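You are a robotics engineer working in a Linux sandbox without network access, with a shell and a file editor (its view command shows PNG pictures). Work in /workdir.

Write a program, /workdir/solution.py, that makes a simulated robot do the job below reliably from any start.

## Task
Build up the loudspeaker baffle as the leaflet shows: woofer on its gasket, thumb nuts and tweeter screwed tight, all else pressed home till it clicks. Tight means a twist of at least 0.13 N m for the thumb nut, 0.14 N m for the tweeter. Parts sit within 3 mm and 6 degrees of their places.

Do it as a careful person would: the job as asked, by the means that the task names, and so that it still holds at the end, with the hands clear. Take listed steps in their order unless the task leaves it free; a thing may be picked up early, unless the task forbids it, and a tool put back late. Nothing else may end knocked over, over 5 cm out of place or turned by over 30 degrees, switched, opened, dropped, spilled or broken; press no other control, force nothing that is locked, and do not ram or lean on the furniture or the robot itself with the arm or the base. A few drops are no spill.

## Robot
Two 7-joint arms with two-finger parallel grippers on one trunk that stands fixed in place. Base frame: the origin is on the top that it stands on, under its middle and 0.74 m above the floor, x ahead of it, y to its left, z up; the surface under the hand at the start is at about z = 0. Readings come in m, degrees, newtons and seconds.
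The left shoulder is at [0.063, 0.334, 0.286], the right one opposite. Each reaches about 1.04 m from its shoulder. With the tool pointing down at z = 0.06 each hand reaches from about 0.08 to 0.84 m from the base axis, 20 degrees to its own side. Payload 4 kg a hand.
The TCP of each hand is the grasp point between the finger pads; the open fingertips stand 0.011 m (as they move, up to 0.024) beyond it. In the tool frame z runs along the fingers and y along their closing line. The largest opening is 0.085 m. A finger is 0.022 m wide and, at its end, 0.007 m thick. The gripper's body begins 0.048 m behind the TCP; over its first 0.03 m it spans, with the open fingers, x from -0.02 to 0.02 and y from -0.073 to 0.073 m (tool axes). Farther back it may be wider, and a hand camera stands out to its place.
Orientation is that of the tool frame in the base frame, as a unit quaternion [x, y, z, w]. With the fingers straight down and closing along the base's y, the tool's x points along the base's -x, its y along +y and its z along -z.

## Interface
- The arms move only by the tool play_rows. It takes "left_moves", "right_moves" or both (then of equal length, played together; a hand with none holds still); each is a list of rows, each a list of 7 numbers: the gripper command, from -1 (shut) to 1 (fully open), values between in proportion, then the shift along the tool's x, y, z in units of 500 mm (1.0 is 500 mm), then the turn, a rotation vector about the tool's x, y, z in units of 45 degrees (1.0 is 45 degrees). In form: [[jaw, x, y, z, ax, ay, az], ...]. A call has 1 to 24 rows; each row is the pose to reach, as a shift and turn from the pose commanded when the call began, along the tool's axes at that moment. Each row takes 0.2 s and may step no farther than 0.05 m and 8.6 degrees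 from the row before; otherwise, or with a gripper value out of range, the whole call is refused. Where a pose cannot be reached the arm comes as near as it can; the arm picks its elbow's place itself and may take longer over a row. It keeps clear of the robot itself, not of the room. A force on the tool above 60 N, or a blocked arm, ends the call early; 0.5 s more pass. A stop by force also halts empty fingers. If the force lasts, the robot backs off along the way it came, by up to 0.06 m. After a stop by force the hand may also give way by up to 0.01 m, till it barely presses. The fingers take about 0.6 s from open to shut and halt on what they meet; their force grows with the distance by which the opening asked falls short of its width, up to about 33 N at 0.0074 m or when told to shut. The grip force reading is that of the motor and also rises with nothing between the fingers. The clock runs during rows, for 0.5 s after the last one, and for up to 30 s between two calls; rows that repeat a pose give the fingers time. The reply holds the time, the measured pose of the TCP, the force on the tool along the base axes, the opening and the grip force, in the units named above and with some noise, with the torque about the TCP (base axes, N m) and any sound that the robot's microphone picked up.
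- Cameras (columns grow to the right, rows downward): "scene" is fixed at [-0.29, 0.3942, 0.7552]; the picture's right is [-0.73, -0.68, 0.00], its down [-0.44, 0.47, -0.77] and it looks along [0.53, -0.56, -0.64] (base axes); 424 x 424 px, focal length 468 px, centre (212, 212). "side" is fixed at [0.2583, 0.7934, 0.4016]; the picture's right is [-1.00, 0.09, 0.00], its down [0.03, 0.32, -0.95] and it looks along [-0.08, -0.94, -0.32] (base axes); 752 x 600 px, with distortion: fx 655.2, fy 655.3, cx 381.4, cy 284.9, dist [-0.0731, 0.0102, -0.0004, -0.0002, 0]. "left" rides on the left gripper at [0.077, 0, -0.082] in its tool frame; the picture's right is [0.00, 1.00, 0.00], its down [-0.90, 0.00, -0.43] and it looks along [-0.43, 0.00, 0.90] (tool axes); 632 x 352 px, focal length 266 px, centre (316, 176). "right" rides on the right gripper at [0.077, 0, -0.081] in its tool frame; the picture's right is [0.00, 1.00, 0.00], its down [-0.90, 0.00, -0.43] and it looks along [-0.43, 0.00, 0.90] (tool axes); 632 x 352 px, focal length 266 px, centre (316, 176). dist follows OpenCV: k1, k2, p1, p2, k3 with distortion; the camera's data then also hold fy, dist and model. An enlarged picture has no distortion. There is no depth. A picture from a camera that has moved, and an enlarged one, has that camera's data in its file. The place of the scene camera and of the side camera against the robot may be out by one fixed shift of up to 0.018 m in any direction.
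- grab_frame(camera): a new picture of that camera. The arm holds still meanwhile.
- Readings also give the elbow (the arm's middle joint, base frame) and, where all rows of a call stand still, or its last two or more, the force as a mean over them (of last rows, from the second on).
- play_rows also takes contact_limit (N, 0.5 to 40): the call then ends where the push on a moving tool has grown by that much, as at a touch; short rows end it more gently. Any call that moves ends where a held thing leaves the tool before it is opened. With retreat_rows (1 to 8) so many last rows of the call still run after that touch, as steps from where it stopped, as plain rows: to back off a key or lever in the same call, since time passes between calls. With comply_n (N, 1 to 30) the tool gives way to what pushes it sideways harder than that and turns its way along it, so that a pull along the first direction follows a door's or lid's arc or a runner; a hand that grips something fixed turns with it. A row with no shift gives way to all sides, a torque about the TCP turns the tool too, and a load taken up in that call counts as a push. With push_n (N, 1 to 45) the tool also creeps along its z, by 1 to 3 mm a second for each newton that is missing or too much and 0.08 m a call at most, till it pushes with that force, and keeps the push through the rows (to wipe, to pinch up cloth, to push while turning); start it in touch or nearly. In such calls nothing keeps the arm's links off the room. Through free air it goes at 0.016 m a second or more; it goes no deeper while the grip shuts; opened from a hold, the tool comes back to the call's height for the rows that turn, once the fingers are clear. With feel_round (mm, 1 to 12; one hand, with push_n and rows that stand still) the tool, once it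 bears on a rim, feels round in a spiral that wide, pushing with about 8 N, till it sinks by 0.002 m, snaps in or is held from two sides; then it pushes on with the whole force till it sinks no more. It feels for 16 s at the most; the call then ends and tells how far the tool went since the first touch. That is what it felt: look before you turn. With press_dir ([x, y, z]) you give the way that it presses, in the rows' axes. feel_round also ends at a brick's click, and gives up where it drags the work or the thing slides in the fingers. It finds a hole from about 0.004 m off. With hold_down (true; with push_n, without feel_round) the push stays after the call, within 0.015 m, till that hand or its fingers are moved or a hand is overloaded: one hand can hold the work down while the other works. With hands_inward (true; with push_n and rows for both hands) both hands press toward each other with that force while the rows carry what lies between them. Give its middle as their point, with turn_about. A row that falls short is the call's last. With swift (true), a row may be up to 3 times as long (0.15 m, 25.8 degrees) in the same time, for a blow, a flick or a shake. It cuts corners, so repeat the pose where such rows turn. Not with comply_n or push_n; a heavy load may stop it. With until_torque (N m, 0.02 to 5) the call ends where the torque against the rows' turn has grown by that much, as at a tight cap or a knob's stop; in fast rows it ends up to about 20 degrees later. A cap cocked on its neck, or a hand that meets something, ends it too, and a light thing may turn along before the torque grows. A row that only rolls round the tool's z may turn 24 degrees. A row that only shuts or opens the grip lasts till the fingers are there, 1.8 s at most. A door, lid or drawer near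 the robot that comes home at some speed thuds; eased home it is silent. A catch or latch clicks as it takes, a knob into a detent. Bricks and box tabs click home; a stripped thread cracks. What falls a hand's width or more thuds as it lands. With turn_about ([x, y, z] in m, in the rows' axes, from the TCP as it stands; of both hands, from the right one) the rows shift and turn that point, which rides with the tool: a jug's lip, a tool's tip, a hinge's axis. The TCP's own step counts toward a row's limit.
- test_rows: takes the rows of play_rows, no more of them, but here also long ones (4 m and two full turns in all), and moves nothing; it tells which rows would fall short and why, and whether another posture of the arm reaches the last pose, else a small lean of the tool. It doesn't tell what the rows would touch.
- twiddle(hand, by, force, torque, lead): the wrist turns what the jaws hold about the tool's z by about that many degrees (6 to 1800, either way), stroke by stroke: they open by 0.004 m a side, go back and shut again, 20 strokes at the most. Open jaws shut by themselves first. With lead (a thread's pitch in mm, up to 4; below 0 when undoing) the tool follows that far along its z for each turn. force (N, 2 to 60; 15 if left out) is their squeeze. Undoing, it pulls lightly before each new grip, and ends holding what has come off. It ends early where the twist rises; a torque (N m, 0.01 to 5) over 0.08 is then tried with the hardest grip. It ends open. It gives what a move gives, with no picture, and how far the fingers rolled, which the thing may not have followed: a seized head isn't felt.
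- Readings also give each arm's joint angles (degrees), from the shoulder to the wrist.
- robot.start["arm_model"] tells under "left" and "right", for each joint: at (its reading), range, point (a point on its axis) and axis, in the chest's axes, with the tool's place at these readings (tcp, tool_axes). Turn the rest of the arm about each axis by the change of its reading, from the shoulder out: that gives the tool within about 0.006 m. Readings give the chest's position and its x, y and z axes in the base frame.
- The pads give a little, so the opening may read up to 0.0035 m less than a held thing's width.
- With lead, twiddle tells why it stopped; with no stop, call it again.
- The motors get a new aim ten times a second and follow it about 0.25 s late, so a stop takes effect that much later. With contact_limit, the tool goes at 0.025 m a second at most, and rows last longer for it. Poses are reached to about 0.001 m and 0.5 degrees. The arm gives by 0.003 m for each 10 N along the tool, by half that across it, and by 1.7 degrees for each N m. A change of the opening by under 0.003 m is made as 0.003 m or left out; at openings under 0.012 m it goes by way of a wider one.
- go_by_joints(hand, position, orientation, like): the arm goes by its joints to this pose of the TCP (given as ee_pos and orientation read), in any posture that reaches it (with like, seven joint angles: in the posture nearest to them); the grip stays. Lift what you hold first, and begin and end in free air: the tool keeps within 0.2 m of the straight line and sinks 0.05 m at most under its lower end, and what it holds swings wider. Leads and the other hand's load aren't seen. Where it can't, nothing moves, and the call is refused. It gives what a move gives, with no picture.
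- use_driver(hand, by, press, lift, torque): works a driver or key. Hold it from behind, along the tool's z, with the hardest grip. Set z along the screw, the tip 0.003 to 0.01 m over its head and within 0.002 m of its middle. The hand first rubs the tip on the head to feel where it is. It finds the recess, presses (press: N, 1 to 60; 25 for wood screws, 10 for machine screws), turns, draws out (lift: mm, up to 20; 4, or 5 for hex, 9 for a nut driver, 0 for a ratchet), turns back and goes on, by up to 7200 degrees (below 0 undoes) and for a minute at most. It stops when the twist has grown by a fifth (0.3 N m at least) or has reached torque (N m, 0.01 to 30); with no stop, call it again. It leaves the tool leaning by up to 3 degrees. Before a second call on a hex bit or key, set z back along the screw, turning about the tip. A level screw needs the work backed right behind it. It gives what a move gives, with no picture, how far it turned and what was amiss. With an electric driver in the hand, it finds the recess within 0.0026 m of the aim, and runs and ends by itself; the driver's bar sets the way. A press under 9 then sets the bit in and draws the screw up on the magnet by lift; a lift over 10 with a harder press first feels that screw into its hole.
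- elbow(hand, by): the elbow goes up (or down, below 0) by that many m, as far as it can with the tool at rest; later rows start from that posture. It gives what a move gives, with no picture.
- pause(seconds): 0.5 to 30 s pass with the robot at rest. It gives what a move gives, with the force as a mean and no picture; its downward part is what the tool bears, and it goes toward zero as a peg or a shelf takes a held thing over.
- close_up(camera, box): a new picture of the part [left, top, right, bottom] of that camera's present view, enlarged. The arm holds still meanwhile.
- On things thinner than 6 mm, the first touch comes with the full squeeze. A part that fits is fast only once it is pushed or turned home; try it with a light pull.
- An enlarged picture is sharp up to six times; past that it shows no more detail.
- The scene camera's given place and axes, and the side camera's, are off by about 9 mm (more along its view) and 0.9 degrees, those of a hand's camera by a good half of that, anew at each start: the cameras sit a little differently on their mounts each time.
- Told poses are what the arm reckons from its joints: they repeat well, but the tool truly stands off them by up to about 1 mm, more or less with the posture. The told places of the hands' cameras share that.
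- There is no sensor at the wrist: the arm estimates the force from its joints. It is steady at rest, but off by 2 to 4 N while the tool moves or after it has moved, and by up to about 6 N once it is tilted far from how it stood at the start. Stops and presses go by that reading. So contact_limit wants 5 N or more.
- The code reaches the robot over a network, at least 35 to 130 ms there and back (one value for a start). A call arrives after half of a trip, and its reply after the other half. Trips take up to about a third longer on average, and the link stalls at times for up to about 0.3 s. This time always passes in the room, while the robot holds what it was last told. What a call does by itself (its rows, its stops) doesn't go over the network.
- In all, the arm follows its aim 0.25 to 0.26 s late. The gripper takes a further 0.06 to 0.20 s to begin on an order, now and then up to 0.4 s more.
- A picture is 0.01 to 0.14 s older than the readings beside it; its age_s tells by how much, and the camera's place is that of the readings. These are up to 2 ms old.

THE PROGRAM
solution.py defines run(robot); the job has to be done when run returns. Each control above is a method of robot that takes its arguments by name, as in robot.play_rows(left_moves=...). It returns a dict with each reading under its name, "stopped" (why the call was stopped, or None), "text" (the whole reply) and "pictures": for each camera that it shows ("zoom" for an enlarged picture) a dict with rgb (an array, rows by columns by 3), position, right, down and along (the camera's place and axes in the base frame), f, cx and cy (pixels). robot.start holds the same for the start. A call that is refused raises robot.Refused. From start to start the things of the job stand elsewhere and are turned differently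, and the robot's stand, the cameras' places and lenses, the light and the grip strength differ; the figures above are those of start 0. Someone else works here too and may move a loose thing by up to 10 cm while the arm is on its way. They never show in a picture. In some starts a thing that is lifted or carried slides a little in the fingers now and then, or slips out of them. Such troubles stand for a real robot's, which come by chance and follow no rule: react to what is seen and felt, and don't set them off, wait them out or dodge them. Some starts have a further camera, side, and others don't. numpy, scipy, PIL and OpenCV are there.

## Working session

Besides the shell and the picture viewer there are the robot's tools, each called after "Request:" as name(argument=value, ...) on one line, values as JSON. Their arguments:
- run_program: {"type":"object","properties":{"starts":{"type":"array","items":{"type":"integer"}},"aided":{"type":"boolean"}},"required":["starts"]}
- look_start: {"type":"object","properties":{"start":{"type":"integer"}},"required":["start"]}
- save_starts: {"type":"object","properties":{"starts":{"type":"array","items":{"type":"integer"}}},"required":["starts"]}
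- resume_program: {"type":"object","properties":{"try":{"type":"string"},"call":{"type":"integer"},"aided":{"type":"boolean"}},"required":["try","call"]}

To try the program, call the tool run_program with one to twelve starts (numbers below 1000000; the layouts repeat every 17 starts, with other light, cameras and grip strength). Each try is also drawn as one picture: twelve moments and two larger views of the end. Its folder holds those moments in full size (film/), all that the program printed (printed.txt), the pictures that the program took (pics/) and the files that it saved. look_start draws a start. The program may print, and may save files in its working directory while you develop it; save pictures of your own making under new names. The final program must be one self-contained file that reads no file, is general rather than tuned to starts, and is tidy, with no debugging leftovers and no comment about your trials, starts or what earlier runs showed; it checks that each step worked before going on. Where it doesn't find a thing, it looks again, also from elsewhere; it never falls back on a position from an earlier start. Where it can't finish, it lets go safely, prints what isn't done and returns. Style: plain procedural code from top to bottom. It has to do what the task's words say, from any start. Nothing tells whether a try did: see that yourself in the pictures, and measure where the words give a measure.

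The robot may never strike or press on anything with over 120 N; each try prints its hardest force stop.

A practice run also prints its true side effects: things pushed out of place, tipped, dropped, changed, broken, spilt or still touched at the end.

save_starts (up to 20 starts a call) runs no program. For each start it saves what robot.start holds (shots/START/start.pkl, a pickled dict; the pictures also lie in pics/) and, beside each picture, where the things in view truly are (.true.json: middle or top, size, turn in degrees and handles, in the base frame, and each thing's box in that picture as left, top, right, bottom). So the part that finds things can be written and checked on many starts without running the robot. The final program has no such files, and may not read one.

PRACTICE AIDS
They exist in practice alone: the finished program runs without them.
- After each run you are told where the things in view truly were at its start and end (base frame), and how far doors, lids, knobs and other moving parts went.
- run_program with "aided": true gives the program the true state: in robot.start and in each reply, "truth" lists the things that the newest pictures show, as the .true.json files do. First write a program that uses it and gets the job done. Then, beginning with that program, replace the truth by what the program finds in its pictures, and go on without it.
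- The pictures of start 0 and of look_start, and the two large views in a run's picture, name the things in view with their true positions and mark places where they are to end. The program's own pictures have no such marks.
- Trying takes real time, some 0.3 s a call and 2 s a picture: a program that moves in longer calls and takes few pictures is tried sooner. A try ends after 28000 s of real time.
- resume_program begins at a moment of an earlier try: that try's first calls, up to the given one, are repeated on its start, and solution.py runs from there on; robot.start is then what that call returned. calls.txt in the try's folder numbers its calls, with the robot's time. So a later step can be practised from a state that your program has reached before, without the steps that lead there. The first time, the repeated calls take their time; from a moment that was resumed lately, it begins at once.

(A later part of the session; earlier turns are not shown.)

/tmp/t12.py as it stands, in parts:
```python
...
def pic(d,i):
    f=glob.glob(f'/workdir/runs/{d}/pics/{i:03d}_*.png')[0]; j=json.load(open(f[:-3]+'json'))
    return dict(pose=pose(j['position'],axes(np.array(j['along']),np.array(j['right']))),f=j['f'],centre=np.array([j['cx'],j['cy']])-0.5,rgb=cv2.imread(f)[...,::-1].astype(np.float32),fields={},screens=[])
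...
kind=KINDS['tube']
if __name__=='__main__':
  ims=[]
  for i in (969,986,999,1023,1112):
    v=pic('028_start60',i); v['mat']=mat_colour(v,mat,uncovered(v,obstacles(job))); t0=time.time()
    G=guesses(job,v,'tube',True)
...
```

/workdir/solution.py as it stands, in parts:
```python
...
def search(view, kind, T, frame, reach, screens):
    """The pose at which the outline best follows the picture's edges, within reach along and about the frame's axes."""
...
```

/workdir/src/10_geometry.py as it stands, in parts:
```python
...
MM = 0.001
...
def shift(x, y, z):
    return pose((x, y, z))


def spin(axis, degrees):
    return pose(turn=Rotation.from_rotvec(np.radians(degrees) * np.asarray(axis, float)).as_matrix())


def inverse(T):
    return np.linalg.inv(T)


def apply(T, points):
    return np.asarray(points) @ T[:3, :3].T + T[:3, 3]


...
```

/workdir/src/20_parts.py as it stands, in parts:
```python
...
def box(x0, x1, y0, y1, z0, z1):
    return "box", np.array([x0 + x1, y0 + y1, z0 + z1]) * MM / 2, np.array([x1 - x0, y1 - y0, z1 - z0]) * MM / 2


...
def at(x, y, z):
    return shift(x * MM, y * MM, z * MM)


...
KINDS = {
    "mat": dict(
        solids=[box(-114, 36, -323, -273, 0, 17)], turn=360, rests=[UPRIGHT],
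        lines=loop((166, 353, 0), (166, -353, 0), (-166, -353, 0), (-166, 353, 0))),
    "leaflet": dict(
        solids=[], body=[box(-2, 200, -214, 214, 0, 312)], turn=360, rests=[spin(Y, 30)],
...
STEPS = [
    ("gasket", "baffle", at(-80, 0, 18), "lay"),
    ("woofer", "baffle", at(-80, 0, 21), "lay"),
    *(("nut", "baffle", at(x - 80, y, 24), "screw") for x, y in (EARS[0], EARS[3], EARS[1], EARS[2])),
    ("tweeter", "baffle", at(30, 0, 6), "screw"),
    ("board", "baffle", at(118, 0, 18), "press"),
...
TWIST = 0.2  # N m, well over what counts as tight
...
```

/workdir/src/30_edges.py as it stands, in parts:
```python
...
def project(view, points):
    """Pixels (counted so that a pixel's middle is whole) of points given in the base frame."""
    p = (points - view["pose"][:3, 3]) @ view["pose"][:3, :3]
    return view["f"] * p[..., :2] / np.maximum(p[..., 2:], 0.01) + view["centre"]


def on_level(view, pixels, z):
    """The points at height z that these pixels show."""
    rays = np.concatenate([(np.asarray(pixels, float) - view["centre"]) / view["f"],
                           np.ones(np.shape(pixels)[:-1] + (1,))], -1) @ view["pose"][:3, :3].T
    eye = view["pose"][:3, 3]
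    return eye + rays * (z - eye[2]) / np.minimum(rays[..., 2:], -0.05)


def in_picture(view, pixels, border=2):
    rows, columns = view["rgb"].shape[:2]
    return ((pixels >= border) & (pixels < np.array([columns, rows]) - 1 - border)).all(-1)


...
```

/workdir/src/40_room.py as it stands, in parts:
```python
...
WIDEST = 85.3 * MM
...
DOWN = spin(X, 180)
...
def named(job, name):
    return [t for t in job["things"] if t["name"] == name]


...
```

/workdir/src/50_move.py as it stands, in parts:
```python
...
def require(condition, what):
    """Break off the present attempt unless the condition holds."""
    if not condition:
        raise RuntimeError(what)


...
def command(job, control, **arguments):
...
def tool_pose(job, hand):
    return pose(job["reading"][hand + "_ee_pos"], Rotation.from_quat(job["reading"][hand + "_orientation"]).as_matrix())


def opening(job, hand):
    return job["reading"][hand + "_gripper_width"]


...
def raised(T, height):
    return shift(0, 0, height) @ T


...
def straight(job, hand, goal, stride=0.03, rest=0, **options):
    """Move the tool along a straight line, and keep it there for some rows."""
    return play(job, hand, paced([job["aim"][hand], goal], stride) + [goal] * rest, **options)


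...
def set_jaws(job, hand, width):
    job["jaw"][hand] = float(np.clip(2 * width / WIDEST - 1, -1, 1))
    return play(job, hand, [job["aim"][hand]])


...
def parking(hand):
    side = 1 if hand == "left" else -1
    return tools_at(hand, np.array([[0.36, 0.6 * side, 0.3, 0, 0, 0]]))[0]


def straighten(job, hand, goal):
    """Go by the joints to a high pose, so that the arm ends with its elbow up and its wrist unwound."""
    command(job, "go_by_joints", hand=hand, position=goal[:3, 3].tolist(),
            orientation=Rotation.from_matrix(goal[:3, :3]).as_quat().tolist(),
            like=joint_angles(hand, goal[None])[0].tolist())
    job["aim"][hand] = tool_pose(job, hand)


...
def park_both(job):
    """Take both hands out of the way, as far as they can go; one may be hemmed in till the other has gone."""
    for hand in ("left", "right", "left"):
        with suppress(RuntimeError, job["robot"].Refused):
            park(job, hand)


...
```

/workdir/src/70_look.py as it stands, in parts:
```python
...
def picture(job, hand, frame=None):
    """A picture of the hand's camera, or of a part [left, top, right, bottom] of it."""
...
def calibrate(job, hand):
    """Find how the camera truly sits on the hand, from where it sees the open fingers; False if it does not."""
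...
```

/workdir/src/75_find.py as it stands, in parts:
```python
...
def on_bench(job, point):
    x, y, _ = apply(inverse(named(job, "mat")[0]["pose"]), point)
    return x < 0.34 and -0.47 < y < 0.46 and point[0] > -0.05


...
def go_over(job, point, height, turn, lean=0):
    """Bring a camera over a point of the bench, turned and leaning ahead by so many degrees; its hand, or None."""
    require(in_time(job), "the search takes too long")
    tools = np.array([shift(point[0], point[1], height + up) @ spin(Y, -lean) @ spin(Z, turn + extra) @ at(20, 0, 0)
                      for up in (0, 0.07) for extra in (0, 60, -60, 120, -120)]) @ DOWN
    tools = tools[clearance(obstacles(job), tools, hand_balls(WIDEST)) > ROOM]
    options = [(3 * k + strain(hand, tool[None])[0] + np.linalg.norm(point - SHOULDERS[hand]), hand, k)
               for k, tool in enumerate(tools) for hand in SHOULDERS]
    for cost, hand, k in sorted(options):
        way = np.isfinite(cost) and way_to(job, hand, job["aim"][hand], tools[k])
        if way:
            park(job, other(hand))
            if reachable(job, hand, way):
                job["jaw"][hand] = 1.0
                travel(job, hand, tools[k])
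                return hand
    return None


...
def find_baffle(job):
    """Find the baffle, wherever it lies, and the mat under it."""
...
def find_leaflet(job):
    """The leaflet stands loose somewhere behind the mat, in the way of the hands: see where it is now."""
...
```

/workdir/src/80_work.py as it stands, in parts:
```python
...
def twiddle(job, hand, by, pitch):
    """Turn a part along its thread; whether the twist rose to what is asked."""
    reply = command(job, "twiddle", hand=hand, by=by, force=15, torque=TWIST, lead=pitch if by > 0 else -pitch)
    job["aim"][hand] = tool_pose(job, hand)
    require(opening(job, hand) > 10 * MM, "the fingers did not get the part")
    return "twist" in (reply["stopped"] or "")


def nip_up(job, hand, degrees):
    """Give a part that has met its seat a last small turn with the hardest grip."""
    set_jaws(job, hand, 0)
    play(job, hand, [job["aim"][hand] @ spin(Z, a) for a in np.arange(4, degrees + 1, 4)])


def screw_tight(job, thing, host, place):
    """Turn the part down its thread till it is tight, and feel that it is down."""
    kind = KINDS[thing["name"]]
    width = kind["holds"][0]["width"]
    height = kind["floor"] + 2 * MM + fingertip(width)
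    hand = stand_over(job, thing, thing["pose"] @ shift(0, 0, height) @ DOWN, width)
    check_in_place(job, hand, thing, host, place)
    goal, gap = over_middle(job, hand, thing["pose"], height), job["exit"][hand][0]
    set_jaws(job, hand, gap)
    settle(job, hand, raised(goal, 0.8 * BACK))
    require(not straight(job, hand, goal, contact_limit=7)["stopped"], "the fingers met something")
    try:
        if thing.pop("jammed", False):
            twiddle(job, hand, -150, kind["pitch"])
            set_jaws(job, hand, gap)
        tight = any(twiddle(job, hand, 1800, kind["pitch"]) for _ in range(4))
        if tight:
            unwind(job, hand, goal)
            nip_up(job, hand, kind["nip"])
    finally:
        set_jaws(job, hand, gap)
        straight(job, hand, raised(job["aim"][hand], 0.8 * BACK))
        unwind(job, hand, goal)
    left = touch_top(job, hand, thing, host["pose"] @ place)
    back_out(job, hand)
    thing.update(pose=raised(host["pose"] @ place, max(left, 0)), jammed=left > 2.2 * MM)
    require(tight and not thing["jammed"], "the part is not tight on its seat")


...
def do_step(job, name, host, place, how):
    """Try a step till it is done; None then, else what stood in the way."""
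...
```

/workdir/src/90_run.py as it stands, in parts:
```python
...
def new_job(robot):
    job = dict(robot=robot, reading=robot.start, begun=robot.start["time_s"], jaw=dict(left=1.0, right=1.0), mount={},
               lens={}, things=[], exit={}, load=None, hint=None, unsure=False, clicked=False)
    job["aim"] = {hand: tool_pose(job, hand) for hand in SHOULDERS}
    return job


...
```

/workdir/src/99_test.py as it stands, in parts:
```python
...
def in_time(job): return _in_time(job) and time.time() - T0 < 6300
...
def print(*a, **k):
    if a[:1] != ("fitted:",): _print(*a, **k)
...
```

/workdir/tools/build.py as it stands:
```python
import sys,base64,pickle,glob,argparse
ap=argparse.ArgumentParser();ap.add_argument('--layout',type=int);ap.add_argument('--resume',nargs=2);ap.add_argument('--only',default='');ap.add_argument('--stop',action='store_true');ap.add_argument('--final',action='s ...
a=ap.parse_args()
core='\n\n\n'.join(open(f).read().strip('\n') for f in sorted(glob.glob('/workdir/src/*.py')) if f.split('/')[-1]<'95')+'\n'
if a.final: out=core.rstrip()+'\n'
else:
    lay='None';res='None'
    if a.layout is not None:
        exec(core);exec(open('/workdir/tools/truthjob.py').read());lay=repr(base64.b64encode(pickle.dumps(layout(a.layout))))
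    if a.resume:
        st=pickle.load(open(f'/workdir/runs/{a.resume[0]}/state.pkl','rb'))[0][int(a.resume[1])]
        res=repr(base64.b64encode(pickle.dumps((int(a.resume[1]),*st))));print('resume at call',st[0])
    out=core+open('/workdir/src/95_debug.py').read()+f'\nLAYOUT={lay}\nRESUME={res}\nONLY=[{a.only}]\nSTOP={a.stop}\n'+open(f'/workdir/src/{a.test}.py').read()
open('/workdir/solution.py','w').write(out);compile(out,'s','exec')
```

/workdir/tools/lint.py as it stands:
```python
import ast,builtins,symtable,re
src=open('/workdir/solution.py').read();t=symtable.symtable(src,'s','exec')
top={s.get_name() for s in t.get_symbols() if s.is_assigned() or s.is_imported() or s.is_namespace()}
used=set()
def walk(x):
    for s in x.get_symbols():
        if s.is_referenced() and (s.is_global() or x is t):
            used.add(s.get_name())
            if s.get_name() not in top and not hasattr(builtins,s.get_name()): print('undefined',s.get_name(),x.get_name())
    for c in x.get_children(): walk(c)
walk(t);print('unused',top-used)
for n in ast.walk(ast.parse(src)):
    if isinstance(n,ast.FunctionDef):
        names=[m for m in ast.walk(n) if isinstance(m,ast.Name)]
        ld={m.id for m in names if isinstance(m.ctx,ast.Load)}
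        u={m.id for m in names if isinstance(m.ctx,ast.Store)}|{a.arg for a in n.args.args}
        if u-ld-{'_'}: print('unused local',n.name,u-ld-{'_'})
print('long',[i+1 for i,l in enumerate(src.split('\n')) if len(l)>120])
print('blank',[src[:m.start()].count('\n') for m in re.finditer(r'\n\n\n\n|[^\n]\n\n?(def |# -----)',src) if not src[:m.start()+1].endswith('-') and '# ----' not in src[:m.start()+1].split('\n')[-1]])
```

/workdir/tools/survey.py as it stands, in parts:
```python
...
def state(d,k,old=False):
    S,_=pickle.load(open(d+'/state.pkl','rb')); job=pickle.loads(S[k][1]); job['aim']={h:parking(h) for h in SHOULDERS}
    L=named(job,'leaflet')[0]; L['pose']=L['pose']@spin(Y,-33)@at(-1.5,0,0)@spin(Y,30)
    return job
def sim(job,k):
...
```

View /workdir/pics/w60.png

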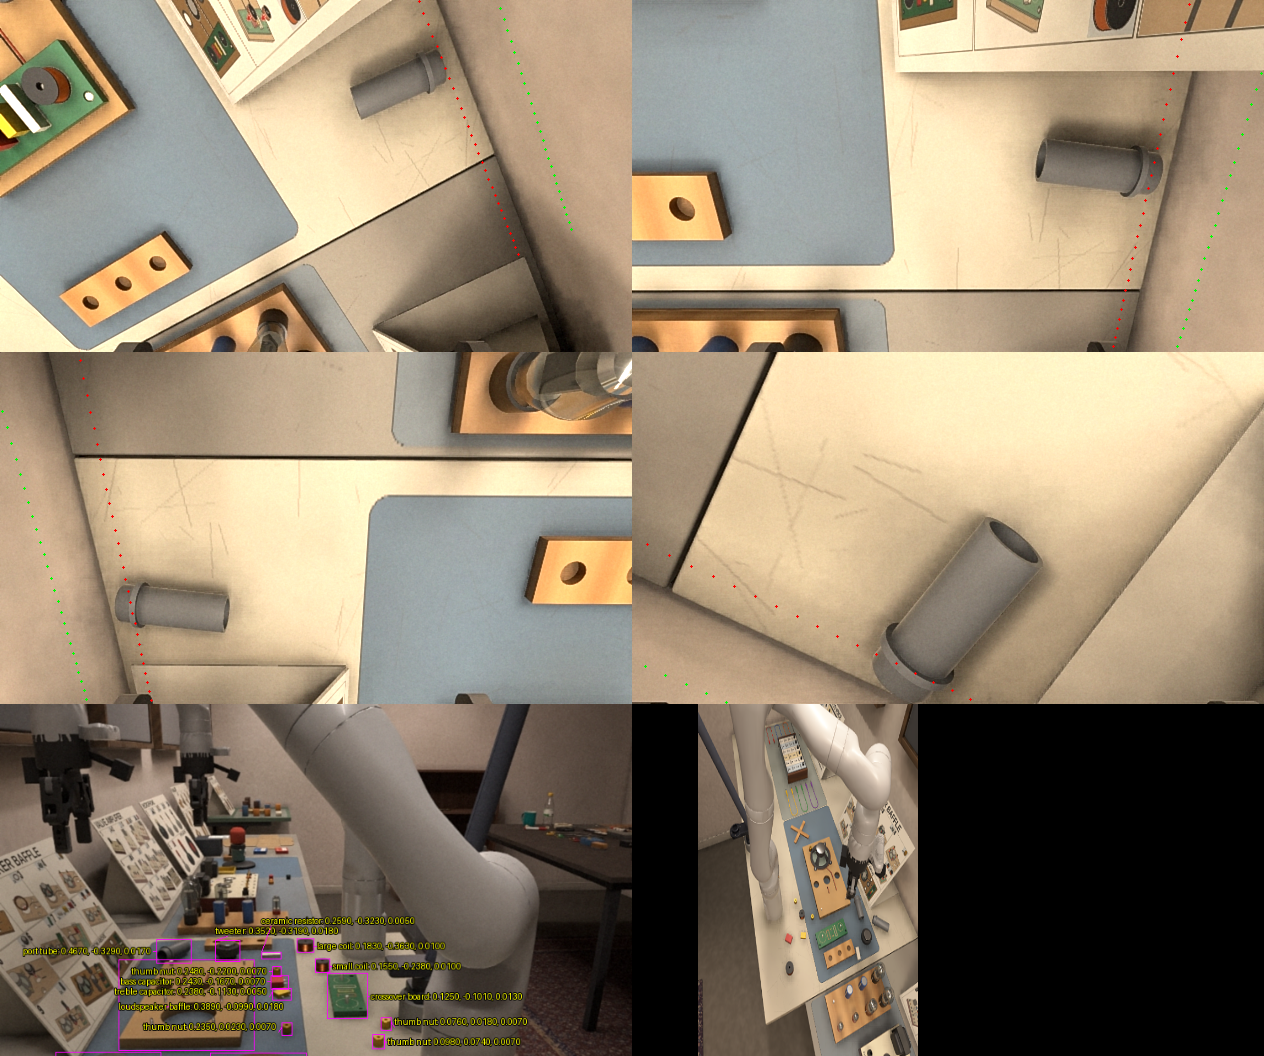

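```bash
cd /workdir; cat > /tmp/t14.py <<'EOF'
src=open('/tmp/t12.py').read().split("if __name__")[0]; exec(src)
V={i:pic('028_start60',i) for i in (969,986,999)}
def patch(v,x):
    y,z=np.meshgrid(np.arange(-0.42,-0.2,0.001),np.arange(-0.15,0.14,0.001)); P=apply(mat,np.dstack([0*y+x,y,z])); u=project(v,P).astype(np.float32)
    g=np.log(cv2.remap(v['rgb'].mean(2),u,None,cv2.INTER_LINEAR,borderMode=cv2.BORDER_REPLICATE)+1)
    lvl=apply(inverse(mat),on_level(v,u,0))
    ok=in_picture(v,u,4)&((lvl[...,0]>0.385))
    ok=cv2.erode(ok.astype(np.uint8),np.ones((9,9)))>0
    h=cv2.GaussianBlur(g,(0,0),1.5)-cv2.GaussianBlur(g,(0,0),5)
    return np.clip(h,-0.01,0.01),ok
for a,b in ((986,999),(969,999)):
    out=[]
    for x in np.arange(0.35,0.47,0.005):
        (p,m),(q,n)=patch(V[a],x),patch(V[b],x); best=0
        for dz in range(-6,7):
            k=m&np.roll(n,dz,0)
            if k.sum()>500: best=max(best,np.corrcoef(p[k],np.roll(q,dz,0)[k])[0,1])
        out.append('%d:%.2f'%(round(x*1000),best))
    print(a,b,*out)
EOF
python /tmp/t14.py; grep -n "FURNITURE = " -A1 src_bak_0320/20_parts.py src_bak_0720/20_parts.py | cut -c1-200
```

```text
986 999 350:0.10 355:0.09 360:0.22 365:0.15 370:0.07 375:0.23 380:0.35 385:0.25 390:0.06 395:0.06 400:0.12 405:0.13 410:0.11 415:0.04 420:0.07 425:0.09 430:0.00 435:0.05 440:0.08 445:0.09 450:0.00 455:0.00 460:0.01 465:0.04
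969 999 350:0.14 355:0.00 360:0.09 365:0.11 370:0.01 375:0.05 380:0.11 385:0.07 390:0.07 395:0.07 400:0.12 405:0.06 410:0.05 415:0.07 420:0.04 425:0.04 430:0.05 435:0.00 440:0.00 445:0.01 450:0.01 455:0.04 460:0.03 465:0.00
src_bak_0320/20_parts.py:137:FURNITURE = [box(420, 500, -900, 900, 0, 900), box(335, 500, -900, 900, 385, 1200),
src_bak_0320/20_parts.py-138-             box(-175, 122, -560, -394, 0, 28), drum(29, 0, 136, 85, -424), box(-75, 38, -450, -406, 0, 80),
--
src_bak_0720/20_parts.py:147:FURNITURE = [box(420, 500, -900, 900, 0, 900), box(335, 500, -900, 900, 385, 1200),
src_bak_0720/20_parts.py-148-             box(-175, 122, -560, -394, 0, 28), drum(29, 0, 136, 85, -424), box(-75, 38, -450, -406, 0, 80),
```

```bash
cd /workdir; python - <<'EOF'
def sub(p,a,b):
    s=open(p).read(); assert s.count(a)==1,(p,a); open(p,'w').write(s.replace(a,b))
sub('src/20_parts.py','box(420, 500, -900, 900, 0, 900)','box(375, 500, -900, 900, 0, 900)')
sub('src/75_find.py','return x < 0.34 and','return x < 0.38 and')
sub('src/75_find.py','''    """Bring a camera over a point of the bench, turned and leaning ahead by so many degrees; its hand, or None."""
    require(in_time(job), "the search takes too long")
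    tools = np.array([shift(point[0], point[1], height + up) @ spin(Y, -lean) @ spin(Z, turn + extra) @ at(20, 0, 0)
                      for up in (0, 0.07) for extra in (0, 60, -60, 120, -120)]) @ DOWN
''','''    """Bring a camera over a point of the bench, turned and leaning ahead by so many degrees; its hand, or None.

    Where there is no room over the point, the camera looks at it from nearer the robot.
    """
    require(in_time(job), "the search takes too long")
    tools = np.array([shift(point[0], point[1], 0) @ spin(Y, -back) @ shift(0, 0, height + up)
                      @ spin(Y, -lean) @ spin(Z, turn + extra) @ at(20, 0, 0)
                      for back in (0, 25) for up in (0, 0.07) for extra in (0, 60, -60, 120, -120)]) @ DOWN
''')
sub('src/80_work.py','''    """Turn a part along its thread; whether the twist rose to what is asked."""''','''    """Turn a part along its thread; whether the fingers kept hold of it and the twist rose to what is asked."""''')
sub('src/80_work.py','''    require(opening(job, hand) > 10 * MM, "the fingers did not get the part")
    return "twist" in (reply["stopped"] or "")''','''    return opening(job, hand) > 10 * MM and "twist" in (reply["stopped"] or "")''')
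EOF
cat > src/97_nut.py <<'EOF'

def run(robot):
    job = new_job(robot)
    print("start z", tool_pose(job, "left")[:3, 3])
    job["jaw"]["left"] = 2 * 0.0325 / WIDEST - 1
    first = job["aim"]["left"]
    r = command(job, "twiddle", hand="left", by=1800, force=15, torque=TWIST, lead=0.8); print(r["text"])
    job["aim"]["left"] = tool_pose(job, "left")
    set_jaws(job, "left", 0.0325)
    straight(job, "left", raised(job["aim"]["left"], 0.15))
    for hand in ("right", "left"):
        job["jaw"][hand] = 1.0; set_jaws(job, hand, WIDEST)
        straighten(job, hand, parking(hand)); print(calibrate(job, hand))
    find_baffle(job); find_leaflet(job)
    B = named(job, "baffle")[0]
    for name, _, place, _ in STEPS[:3]:
        job["things"].append(dict(name=name, pose=raised(B["pose"] @ place, KINDS[name]["seat"]), host=B, ground=np.eye(4)))
    print("step", do_step(job, *STEPS[2]))
    mat = named(job, "mat")[0]["pose"]
    hand = go_over(job, apply(mat, (0.315, -0.28, 0)), 0.17, 90)
    print(hand, tool_pose(job, hand)[:3, 2:].T); picture(job, hand)
    park_both(job)
EOF
python tools/build.py --test 97_nut
cat > /tmp/t15.py <<'EOF'
import sys
exec(open('/workdir/tools/survey.py').read())
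for d in sorted(glob.glob('/workdir/runs/025_start*'))[int(sys.argv[1])::2]:
    out=[]
    for k in range(6,15):
        try: job=state(d,k)
        except KeyError: continue
        name=STEPS[k][0]; mat=named(job,'mat')[0]['pose']
        far=[t for t in named(job,name) if not t['host'] and apply(inverse(mat),t['pose'][:3,3])[0]>0.15]
        if far: out.append('%d[%d]: %s'%(k,1000*max(apply(inverse(mat),t['pose'][:3,3])[0] for t in far),sim(job,k)))
    print(d[-2:],' | '.join(out),flush=True)
EOF
nohup python /tmp/t15.py 0 > /tmp/s0.txt 2>&1 &
nohup sh -c 'sleep 100; python /tmp/t15.py 1' > /tmp/s1.txt 2>&1 &
```

```text
(no output)
```

Request:
resume_program(try="028_start53", call=140)

```text
start 53: the program ran to its end; ended at 494 s after 70 calls; force stops 0; side effects: none; picture: runs/029_start53/film.png
truly, at the start (base frame, m): loudspeaker baffle middle [0.372, -0.29, 0.018], turned -90.0 degrees; woofer gasket middle [0.297, -0.035, 0.01], turned 90.0 degrees; woofer middle [0.462, -0.02, 0.026], turned -90.0 degrees; thumb nut middle [0.107, -0.211, 0.007], turned -10.0 degrees; thumb nut middle [0.246, -0.429, 0.007], turned 97.0 degrees; thumb nut middle [0.177, -0.341, 0.007], turned 135.0 degrees; thumb nut middle [0.216, -0.178, 0.007], turned -1.0 degrees; tweeter middle [0.482, -0.588, 0.018], turned -90.0 degrees; port tube middle [0.496, -0.48, 0.017], turned -97.0 degrees; port tube middle [0.577, -0.569, 0.017], turned -40.0 degrees; crossover board middle [0.321, -0.516, 0.013], turned -88.0 degrees; large coil middle [0.084, -0.558, 0.01], turned 140.0 degrees; small coil middle [0.195, -0.403, 0.01], turned -1.0 degrees; bass capacitor middle [0.108, -0.46, 0.007], turned -40.0 degrees; treble capacitor middle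 [0.181, -0.472, 0.005], turned -23.0 degrees; ceramic resistor middle [0.425, -0.621, 0.005], turned -101.0 degrees
truly, at the end (base frame, m): loudspeaker baffle middle [0.373, -0.289, 0.018], turned -91.0 degrees; woofer gasket middle [0.375, -0.21, 0.02], turned 89.0 degrees; woofer middle [0.373, -0.209, 0.047], turned -91.0 degrees; thumb nut middle [0.107, -0.211, 0.007], turned -10.0 degrees; thumb nut middle [0.246, -0.429, 0.007], turned 97.0 degrees; thumb nut middle [0.177, -0.341, 0.007], turned 135.0 degrees; thumb nut middle [0.327, -0.161, 0.031], turned -46.0 degrees; tweeter middle [0.482, -0.588, 0.018], turned -90.0 degrees; port tube middle [0.496, -0.48, 0.017], turned -97.0 degrees; port tube middle [0.577, -0.569, 0.017], turned -40.0 degrees; crossover board middle [0.321, -0.516, 0.013], turned -88.0 degrees; large coil middle [0.084, -0.558, 0.01], turned 140.0 degrees; small coil middle [0.195, -0.403, 0.01], turned -1.0 degrees; bass capacitor middle [0.108, -0.46, 0.007], turned -40.0 degrees; treble capacitor middle [0.181, -0.472, 0.005], turned -23.0 degrees; ceramic resistor middle [0.425, -0.621, 0.005], turned -101.0 degrees
start z [ 0.3272 -0.1609  0.0603]
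time_s: 380.6
left_ee_pos: [0.3268, -0.161, 0.0588]
left_orientation: [0.147, 0.989, -0.002, -0.013]
left_force: [0.3, 0.1, -0.3]
left_mean force: [0.45, 0.13, -0.31]
left_moment: [0.08, 0.02, 0.18]
left_gripper_width: 0.0248
left_gripper_force: 0.0
left_joint angles: [39.7, 56.4, -41.5, 78.5, 37.9, 60.1, 109.4]
left_elbow: [0.3321, 0.113, 0.522]
right_ee_pos: [0.3573, -0.5329, 0.3003]
right_orientation: [0.955, -0.296, 0.0, 0.002]
right_force: [0.8, 0.8, -1.0]
right_mean force: [0.83, 0.83, -1.09]
right_moment: [0.05, 0.37, 0.0]
right_gripper_width: 0.0852
right_gripper_force: 0.1
right_joint angles: [-35.2, 8.1, -1.1, 99.0, 0.4, 72.8, -0.3]
right_elbow: [0.1048, -0.369, 0.702]
chest position: [0.0002, 0.0001, 0.2858]
chest axes: [[1.0, 0.0, 0.0], [0.0, 1.0, 0.0], [0.0, 0.0, 1.0]]
fingers rolled: 516.0
strokes: 5
stopped: the twist at the wrist rose to the torque asked for
True
True
step None
right [[ 0.42116441 -0.00168584 -0.90698274]
 [ 0.6122     -0.5501      0.1545    ]]
```

```bash
cd /workdir; grep -v "^   fit" runs/029_start53/log.txt | cut -c1-260 | sed -n '1p;18,70p'; cat /tmp/s0.txt /tmp/s1.txt; grep -h twiddle runs/02[45]_start*/log.txt | grep "'lead': 0.8" | grep stopped | sed -E 's/.*p=\[[^,]*, [^,]*, ([0-9.]*)\].*stopped: (.{0,40}).*/\1 \2/' | sort -n | awk '{printf "%s ", $1} END {print ""}'; grep -h twiddle runs/02[45]_start*/log.txt | grep stopped | sed -E 's/.*stopped: //' | sort | uniq -c
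```

```text
1 twiddle l  {'by': 1800, 'force': 15, 'torque': 0.2, 'lead': 0.8} t=380.6 p=[326.8, -161.0, 58.8] F=[0.3, 0.1, -0.3] w=24.8 j=[40, 56, -42, 78, 38, 60, 109] fingers rolled: 516.0 | strokes: 5 | stopped: the twist at the wrist rose to the torque asked for
18 rows r 7  t=399.8 p=[447.0, -290.6, 302.4] F=[2.6, 0.3, 1.1] w=85.2 
19 close_up r  {'box': [105, 0, 527, 235]}  
20 test_rows r 9   every row is in reach
21 test_rows r 8   every row is in reach
22 rows r 8  t=414.6 p=[326.1, -161.0, 105.3] F=[-0.5, -1.0, -0.4] w=85.2 
23 grab_frame r    
24 close_up r  {'box': [207, 109, 434, 236]}  
SEAT [0.0, 0.0, -0.0]
25 rows r 1  t=416.3 p=[326.2, -161.0, 105.4] F=[-0.4, -1.0, -0.4] w=32.8 
26 rows r 3 {'contact_limit': 12} t=417.4 p=[327.1, -161.5, 96.6] F=[-0.3, 2.0, 1.0] w=32.8 
27 rows r 3 {'contact_limit': 7} t=419.4 p=[326.6, -161.1, 60.4] F=[-0.3, 0.6, 0.5] w=32.8 
28 twiddle r  {'by': 1800, 'force': 15, 'torque': 0.2, 'lead': 0.8} t=421.8 p=[326.6, -161.2, 61.9] F=[-1.8, 0.4, -0.3] w=0.0 j=[20, 28, -16, 129, 19, 24, -68] fingers rolled: 0.0 | strokes: 0 | stopped: the jaws are shut, and hold nothing
29 twiddle r  {'by': 1800, 'force': 15, 'torque': 0.2, 'lead': 0.8} t=423.8 p=[326.7, -161.2, 61.9] F=[-1.7, 0.3, -0.5] w=0.0 j=[20, 28, -16, 129, 19, 24, -68] fingers rolled: 0.0 | strokes: 0 | stopped: the jaws are shut, and hold nothing
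30 twiddle r  {'by': 1800, 'force': 15, 'torque': 0.2, 'lead': 0.8} t=425.9 p=[326.7, -161.2, 61.9] F=[-1.7, 0.3, -0.5] w=0.0 j=[20, 28, -16, 129, 19, 24, -68] fingers rolled: 0.0 | strokes: 0 | stopped: the jaws are shut, and hold nothing
31 twiddle r  {'by': 1800, 'force': 15, 'torque': 0.2, 'lead': 0.8} t=427.9 p=[326.7, -161.2, 61.9] F=[-1.7, 0.0, -0.3] w=0.0 j=[20, 28, -16, 129, 19, 24, -68] fingers rolled: 0.0 | strokes: 0 | stopped: the jaws are shut, and hold nothing
32 rows r 1  t=429.1 p=[326.6, -161.2, 61.8] F=[-1.2, 0.5, -0.4] w=32.8 
33 rows r 3  t=430.2 p=[327.3, -161.0, 97.9] F=[-0.9, 0.0, -1.7] w=32.8 
34 rows r 2  t=431.1 p=[327.4, -160.9, 97.7] F=[-0.8, -0.2, -1.8] w=32.8 
35 rows r 2  t=432.1 p=[327.3, -160.9, 97.7] F=[-0.8, -0.1, -2.0] w=32.8 
36 rows r 1  t=433.2 p=[327.4, -160.9, 97.6] F=[-0.2, 0.7, -2.0] w=0.0 
37 rows r 2 {'contact_limit': 7} t=434.7 p=[326.4, -160.8, 74.5] F=[0.6, -0.5, 1.5] w=0.0 
38 rows r 17 {'contact_limit': 5} t=438.8 p=[327.5, -161.4, 61.7] F=[2.0, 0.7, 0.8] w=0.0 j=[20, 29, -16, 129, 18, 25, -66] stopped in row 17 (right hand): the force on the tool changed by as much as was asked; the commanded pose now lies on the row's line, as
TOP -0.5
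39 rows r 4  t=440.1 p=[327.3, -161.4, 105.7] F=[-0.6, 0.6, -2.0] w=0.0 
40 test_rows r 12   every row is in reach
41 rows r 12  t=443.1 p=[356.3, -534.1, 300.6] F=[0.8, 0.7, -0.1] w=0.0 j=[-36, 8, -2, 99, 0, 73, 0] 
42 test_rows r 13   every row is in reach
43 test_rows r 12   every row is in reach
44 rows r 12  t=446.3 p=[326.5, -160.3, 100.2] F=[0.2, -0.6, 0.0] w=84.8 j=[19, 22, -17, 127, 12, 32, -76] 
45 grab_frame r    
46 close_up r  {'box': [206, 108, 435, 236]}  
SEAT [-0.1, 0.0, -0.0]
47 rows r 1  t=447.8 p=[326.4, -160.3, 100.1] F=[0.3, -0.7, -0.2] w=32.4 
48 rows r 3 {'contact_limit': 12} t=448.9 p=[326.2, -161.1, 91.6] F=[1.7, 0.3, 1.2] w=32.4 
49 rows r 3 {'contact_limit': 12} t=450.1 p=[327.5, -161.4, 91.7] F=[1.5, 0.2, 0.0] w=32.4 
50 rows r 3 {'contact_limit': 7} t=452.1 p=[327.0, -160.7, 55.8] F=[-1.2, -0.8, 1.8] w=32.4 
51 twiddle r  {'by': 1800, 'force': 15, 'torque': 0.2, 'lead': 0.8} t=466.4 p=[327.0, -161.1, 55.9] F=[-0.5, 0.5, -0.4] w=26.0 j=[22, 29, -13, 130, 16, 23, -70] fingers rolled: 46.0 | strokes: 2 | stopped: the twist at the wrist rose to the torque asked for
52 rows r 2  t=467.6 p=[326.6, -161.4, 55.7] F=[0.4, -0.1, 0.8] w=32.8 
53 rows r 1  t=468.5 p=[326.7, -161.1, 55.8] F=[0.7, 0.3, 2.0] w=16.4 
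54 rows r 10  t=471.0 p=[327.0, -160.6, 56.0] F=[-0.5, -1.1, -0.3] w=16.0 j=[32, 28, 1, 130, -2, 22, -101] 
55 rows r 1  t=472.0 p=[327.0, -160.6, 56.0] F=[-0.7, -0.8, -1.6] w=32.0 
56 rows r 3  t=473.1 p=[326.6, -161.2, 93.0] F=[0.4, 1.1, -0.4] w=32.0 
57 rows r 3  t=474.3 p=[326.9, -161.3, 92.6] F=[0.7, 1.2, -1.4] w=32.0 
58 elbow r  {'by': 0.3} t=475.5 p=[326.3, -161.2, 92.0] F=[-0.4, -0.5, -0.9] w=32.0 j=[18, 24, -17, 128, 13, 30, -77] right hand out of reach, approached as far as the arm can: row 1
59 rows r 2  t=476.5 p=[327.9, -161.5, 98.6] F=[-1.7, -0.8, -1.0] w=32.0 
60 rows r 1  t=477.6 p=[327.9, -161.5, 98.5] F=[-1.6, -1.0, -0.9] w=0.0 
61 rows r 2 {'contact_limit': 7} t=479.1 p=[327.0, -161.5, 73.8] F=[0.0, -0.1, 1.6] w=0.0 
62 rows r 16 {'contact_limit': 5} t=482.8 p=[327.5, -161.2, 61.6] F=[-1.1, -1.4, 2.6] w=0.0 j=[22, 28, -14, 129, 16, 24, -79] stopped in row 16 (right hand): the force on the tool changed by as much as was asked; the commanded pose now lies on the row's line, 
TOP -0.6
63 rows r 3  t=483.9 p=[327.1, -161.9, 100.9] F=[-0.4, 1.4, -1.3] w=0.0 
64 test_rows r 24   every row is in reach
65 test_rows r 23   every row is in reach
66 rows r 20  t=488.7 p=[612.7, -551.5, 174.1] F=[0.5, 1.6, 1.2] w=85.2 j=[-57, 42, -48, 93, 34, 36, 89] 
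36 13[175]: rF 4(-33,60)  | 14[175]: rD 6(-3,-3) lF 3(-33,60) 
42 13[247]: rF 4(-48,45)  | 14[247]: rF 5(48,-45) 
44 9[276]: rD 8(0,0) lF 5(-40,50)  | 13[221]: rF 4(-33,60) 
46 10[224]: rF 7(60,-30)  | 13[262]: lF 3(-33,60)  | 14[262]: rD 7(3,3) lF 3(-33,60) 
48 6[216]: rF 0(0,0)  | 13[269]: rF 3(-33,60)  | 14[269]: rD 7(3,3) lF 3(-33,60) 
50 13[247]: rF 6(-33,60)  | 14[247]: rD 7(27,27) lF 3(-33,60) 
41 6[206]: rF 0(0,0)  | 13[167]: rD 9(-33,60) lF -0(0,0) 
43 13[207]: lD 6(3,3) lF 3(-33,60)  | 14[207]: rD 7(-27,-27) lF 3(-33,60) 
45 6[196]: rF 0(0,0) 
47 6[253]: rF 0(0,0) 
49 6[249]: rF 0(0,0) 
51 13[217]: rF 3(-33,60)  | 14[217]: rD 7(12,12) lF 3(-33,60) 
52.5 52.5 52.9 53.3 53.3 53.4 53.4 53.8 54.0 54.0 54.2 54.2 54.3 54.3 54.4 54.4 54.5 54.5 54.6 54.6 54.8 54.8 54.8 54.8 54.8 54.8 54.9 54.9 54.9 55.0 55.0 55.0 55.1 55.1 55.2 55.2 55.2 55.3 55.3 55.3 55.3 55.4 55.4 55.5 55.5 55.5 55.5 55.5 55.6 55.6 55.7 55.7 55.7 55.7 55.8 55.8 56.0 56.0 56.0 56.0 56.1 56.1 56.1 56.3 56.3 56.4 56.4 56.4 56.4 56.4 56.5 56.6 56.7 56.7 56.7 56.8 56.8 56.8 56.9 57.1 57.1 57.3 57.3 57.4 57.5 57.7 57.8 58.1 58.2 58.3 58.3 58.4 58.5 58.6 58.9 59.1 62.6 
      1 the grip shut on nothing
    120 the twist at the wrist rose to the torque asked for
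```

```bash
cd /workdir; pkill -f t15.py; python - <<'EOF'
def sub(p,a,b):
    s=open(p).read(); assert s.count(a)==1,(p,a); open(p,'w').write(s.replace(a,b))
sub('src/80_work.py','''def nip_up(''','''def screw_down(job, hand, pitch, lowest):
    """Turn a part down its thread; whether it has become tight.

    The hand can lag behind the sinking part, so it is set deeper between the goes, at most to the height lowest.
    """
    height = job["aim"][hand][2, 3]
    for _ in range(5):
        tight = twiddle(job, hand, 1800, pitch)
        height = lowest if tight else max(height - 2 * MM, lowest)
        lag = job["aim"][hand][2, 3] - height
        if lag > 1.5 * MM:
            set_jaws(job, hand, job["exit"][hand][0])
            straight(job, hand, raised(job["aim"][hand], -lag), contact_limit=7)
        if tight:
            return True
    return False


def nip_up(''')
sub('src/80_work.py','''        tight = any(twiddle(job, hand, 1800, kind["pitch"]) for _ in range(4))
''','''        tight = screw_down(job, hand, kind["pitch"], (host["pose"] @ place)[2, 3] + height)
''')
EOF
python tools/build.py --final; python tools/lint.py; python - <<'EOF'
exec(open('/workdir/solution.py').read())
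class R:
    Refused=KeyError
    def __init__(s): s.z=0.0605; s.n=0; s.start=s.read()
    def read(s,stop=None): return dict(time_s=0,text='',stopped=stop,**{h+k:v for h in('left','right') for k,v in(('_ee_pos',[0.3,0,s.z]),('_orientation',[0,1,0,0]),('_gripper_width',0.0248))})
    def twiddle(s,**k): s.n+=1; print('twiddle at',round(s.z*1000,1)); return s.read('the twist rose' if s.n==3 else None)
    def play_rows(s,left_moves,**k): s.z-=left_moves[-1][3]*0.5; print(' rows',len(left_moves),round(left_moves[-1][0],2),round(s.z*1000,1),k); return s.read()
job=new_job(R()); job['exit']['left']=(0.0325,Z,0.1); print(screw_down(job,'left',0.8,0.0555))
EOF
python - <<'EOF'
import glob,re
D=[]
for f in glob.glob('/workdir/runs/02[345]_start*/log.txt'):
    t=0;last=None
    for l in open(f):
        m=re.search(r' t=([0-9.]+) ',l)
        if m: t=float(m[1])
        if l.startswith('=== STEP'):
            if last: D.append((round(t-last[0]),f[14:25],last[1]))
            last=(t,l.strip()[:24])
print(sorted(D)[-8:])
EOF
sed -n '/^def screw_tight/,/^def make_room/p' solution.py
```

```text
unused {'run', 'FINGER_EDGES'}
long []
blank []
twiddle at 60.5
 rows 1 -0.24 60.5 {}
 rows 2 -0.24 58.5 {'contact_limit': 7}
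twiddle at 58.5
 rows 1 -0.24 58.5 {}
 rows 2 -0.24 56.5 {'contact_limit': 7}
twiddle at 56.5
True
[(1073, '023_start10', '=== STEP 8 treble capaci'), (1174, '023_start8/', '=== STEP 5 nut'), (1236, '023_start2/', '=== STEP 5 nut'), (1486, '023_start16', '=== STEP 2 nut'), (1553, '023_start10', '=== STEP 5 nut'), (3467, '023_start6/', '=== STEP 12 small coil'), (4033, '023_start16', '=== STEP 5 nut'), (6403, '023_start16', '=== STEP 4 nut')]
def screw_tight(job, thing, host, place):
    """Turn the part down its thread till it is tight, and feel that it is down."""
    kind = KINDS[thing["name"]]
    width = kind["holds"][0]["width"]
    height = kind["floor"] + 2 * MM + fingertip(width)
    hand = stand_over(job, thing, thing["pose"] @ shift(0, 0, height) @ DOWN, width)
    check_in_place(job, hand, thing, host, place)
    goal, gap = over_middle(job, hand, thing["pose"], height), job["exit"][hand][0]
    set_jaws(job, hand, gap)
    settle(job, hand, raised(goal, 0.8 * BACK))
    require(not straight(job, hand, goal, contact_limit=7)["stopped"], "the fingers met something")
    try:
        if thing.pop("jammed", False):
            twiddle(job, hand, -150, kind["pitch"])
            set_jaws(job, hand, gap)
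        tight = screw_down(job, hand, kind["pitch"], (host["pose"] @ place)[2, 3] + height)
        if tight:
            unwind(job, hand, goal)
            nip_up(job, hand, kind["nip"])
    finally:
        set_jaws(job, hand, gap)
        straight(job, hand, raised(job["aim"][hand], 0.8 * BACK))
        unwind(job, hand, goal)
    left = touch_top(job, hand, thing, host["pose"] @ place)
    back_out(job, hand)
    thing.update(pose=raised(host["pose"] @ place, max(left, 0)), jammed=left > 2.2 * MM)
    require(tight and not thing["jammed"], "the part is not tight on its seat")


def make_room(job):
```

```bash
cd /workdir; cp -r src src_bak_2105; cp solution.py /tmp/final_2105.py; grep -c -E "DBG|pickle|open\(" solution.py; md5sum solution.py
```

```text
0
0d628f051ed39cc6c7c462b70c48ed19  solution.py
```

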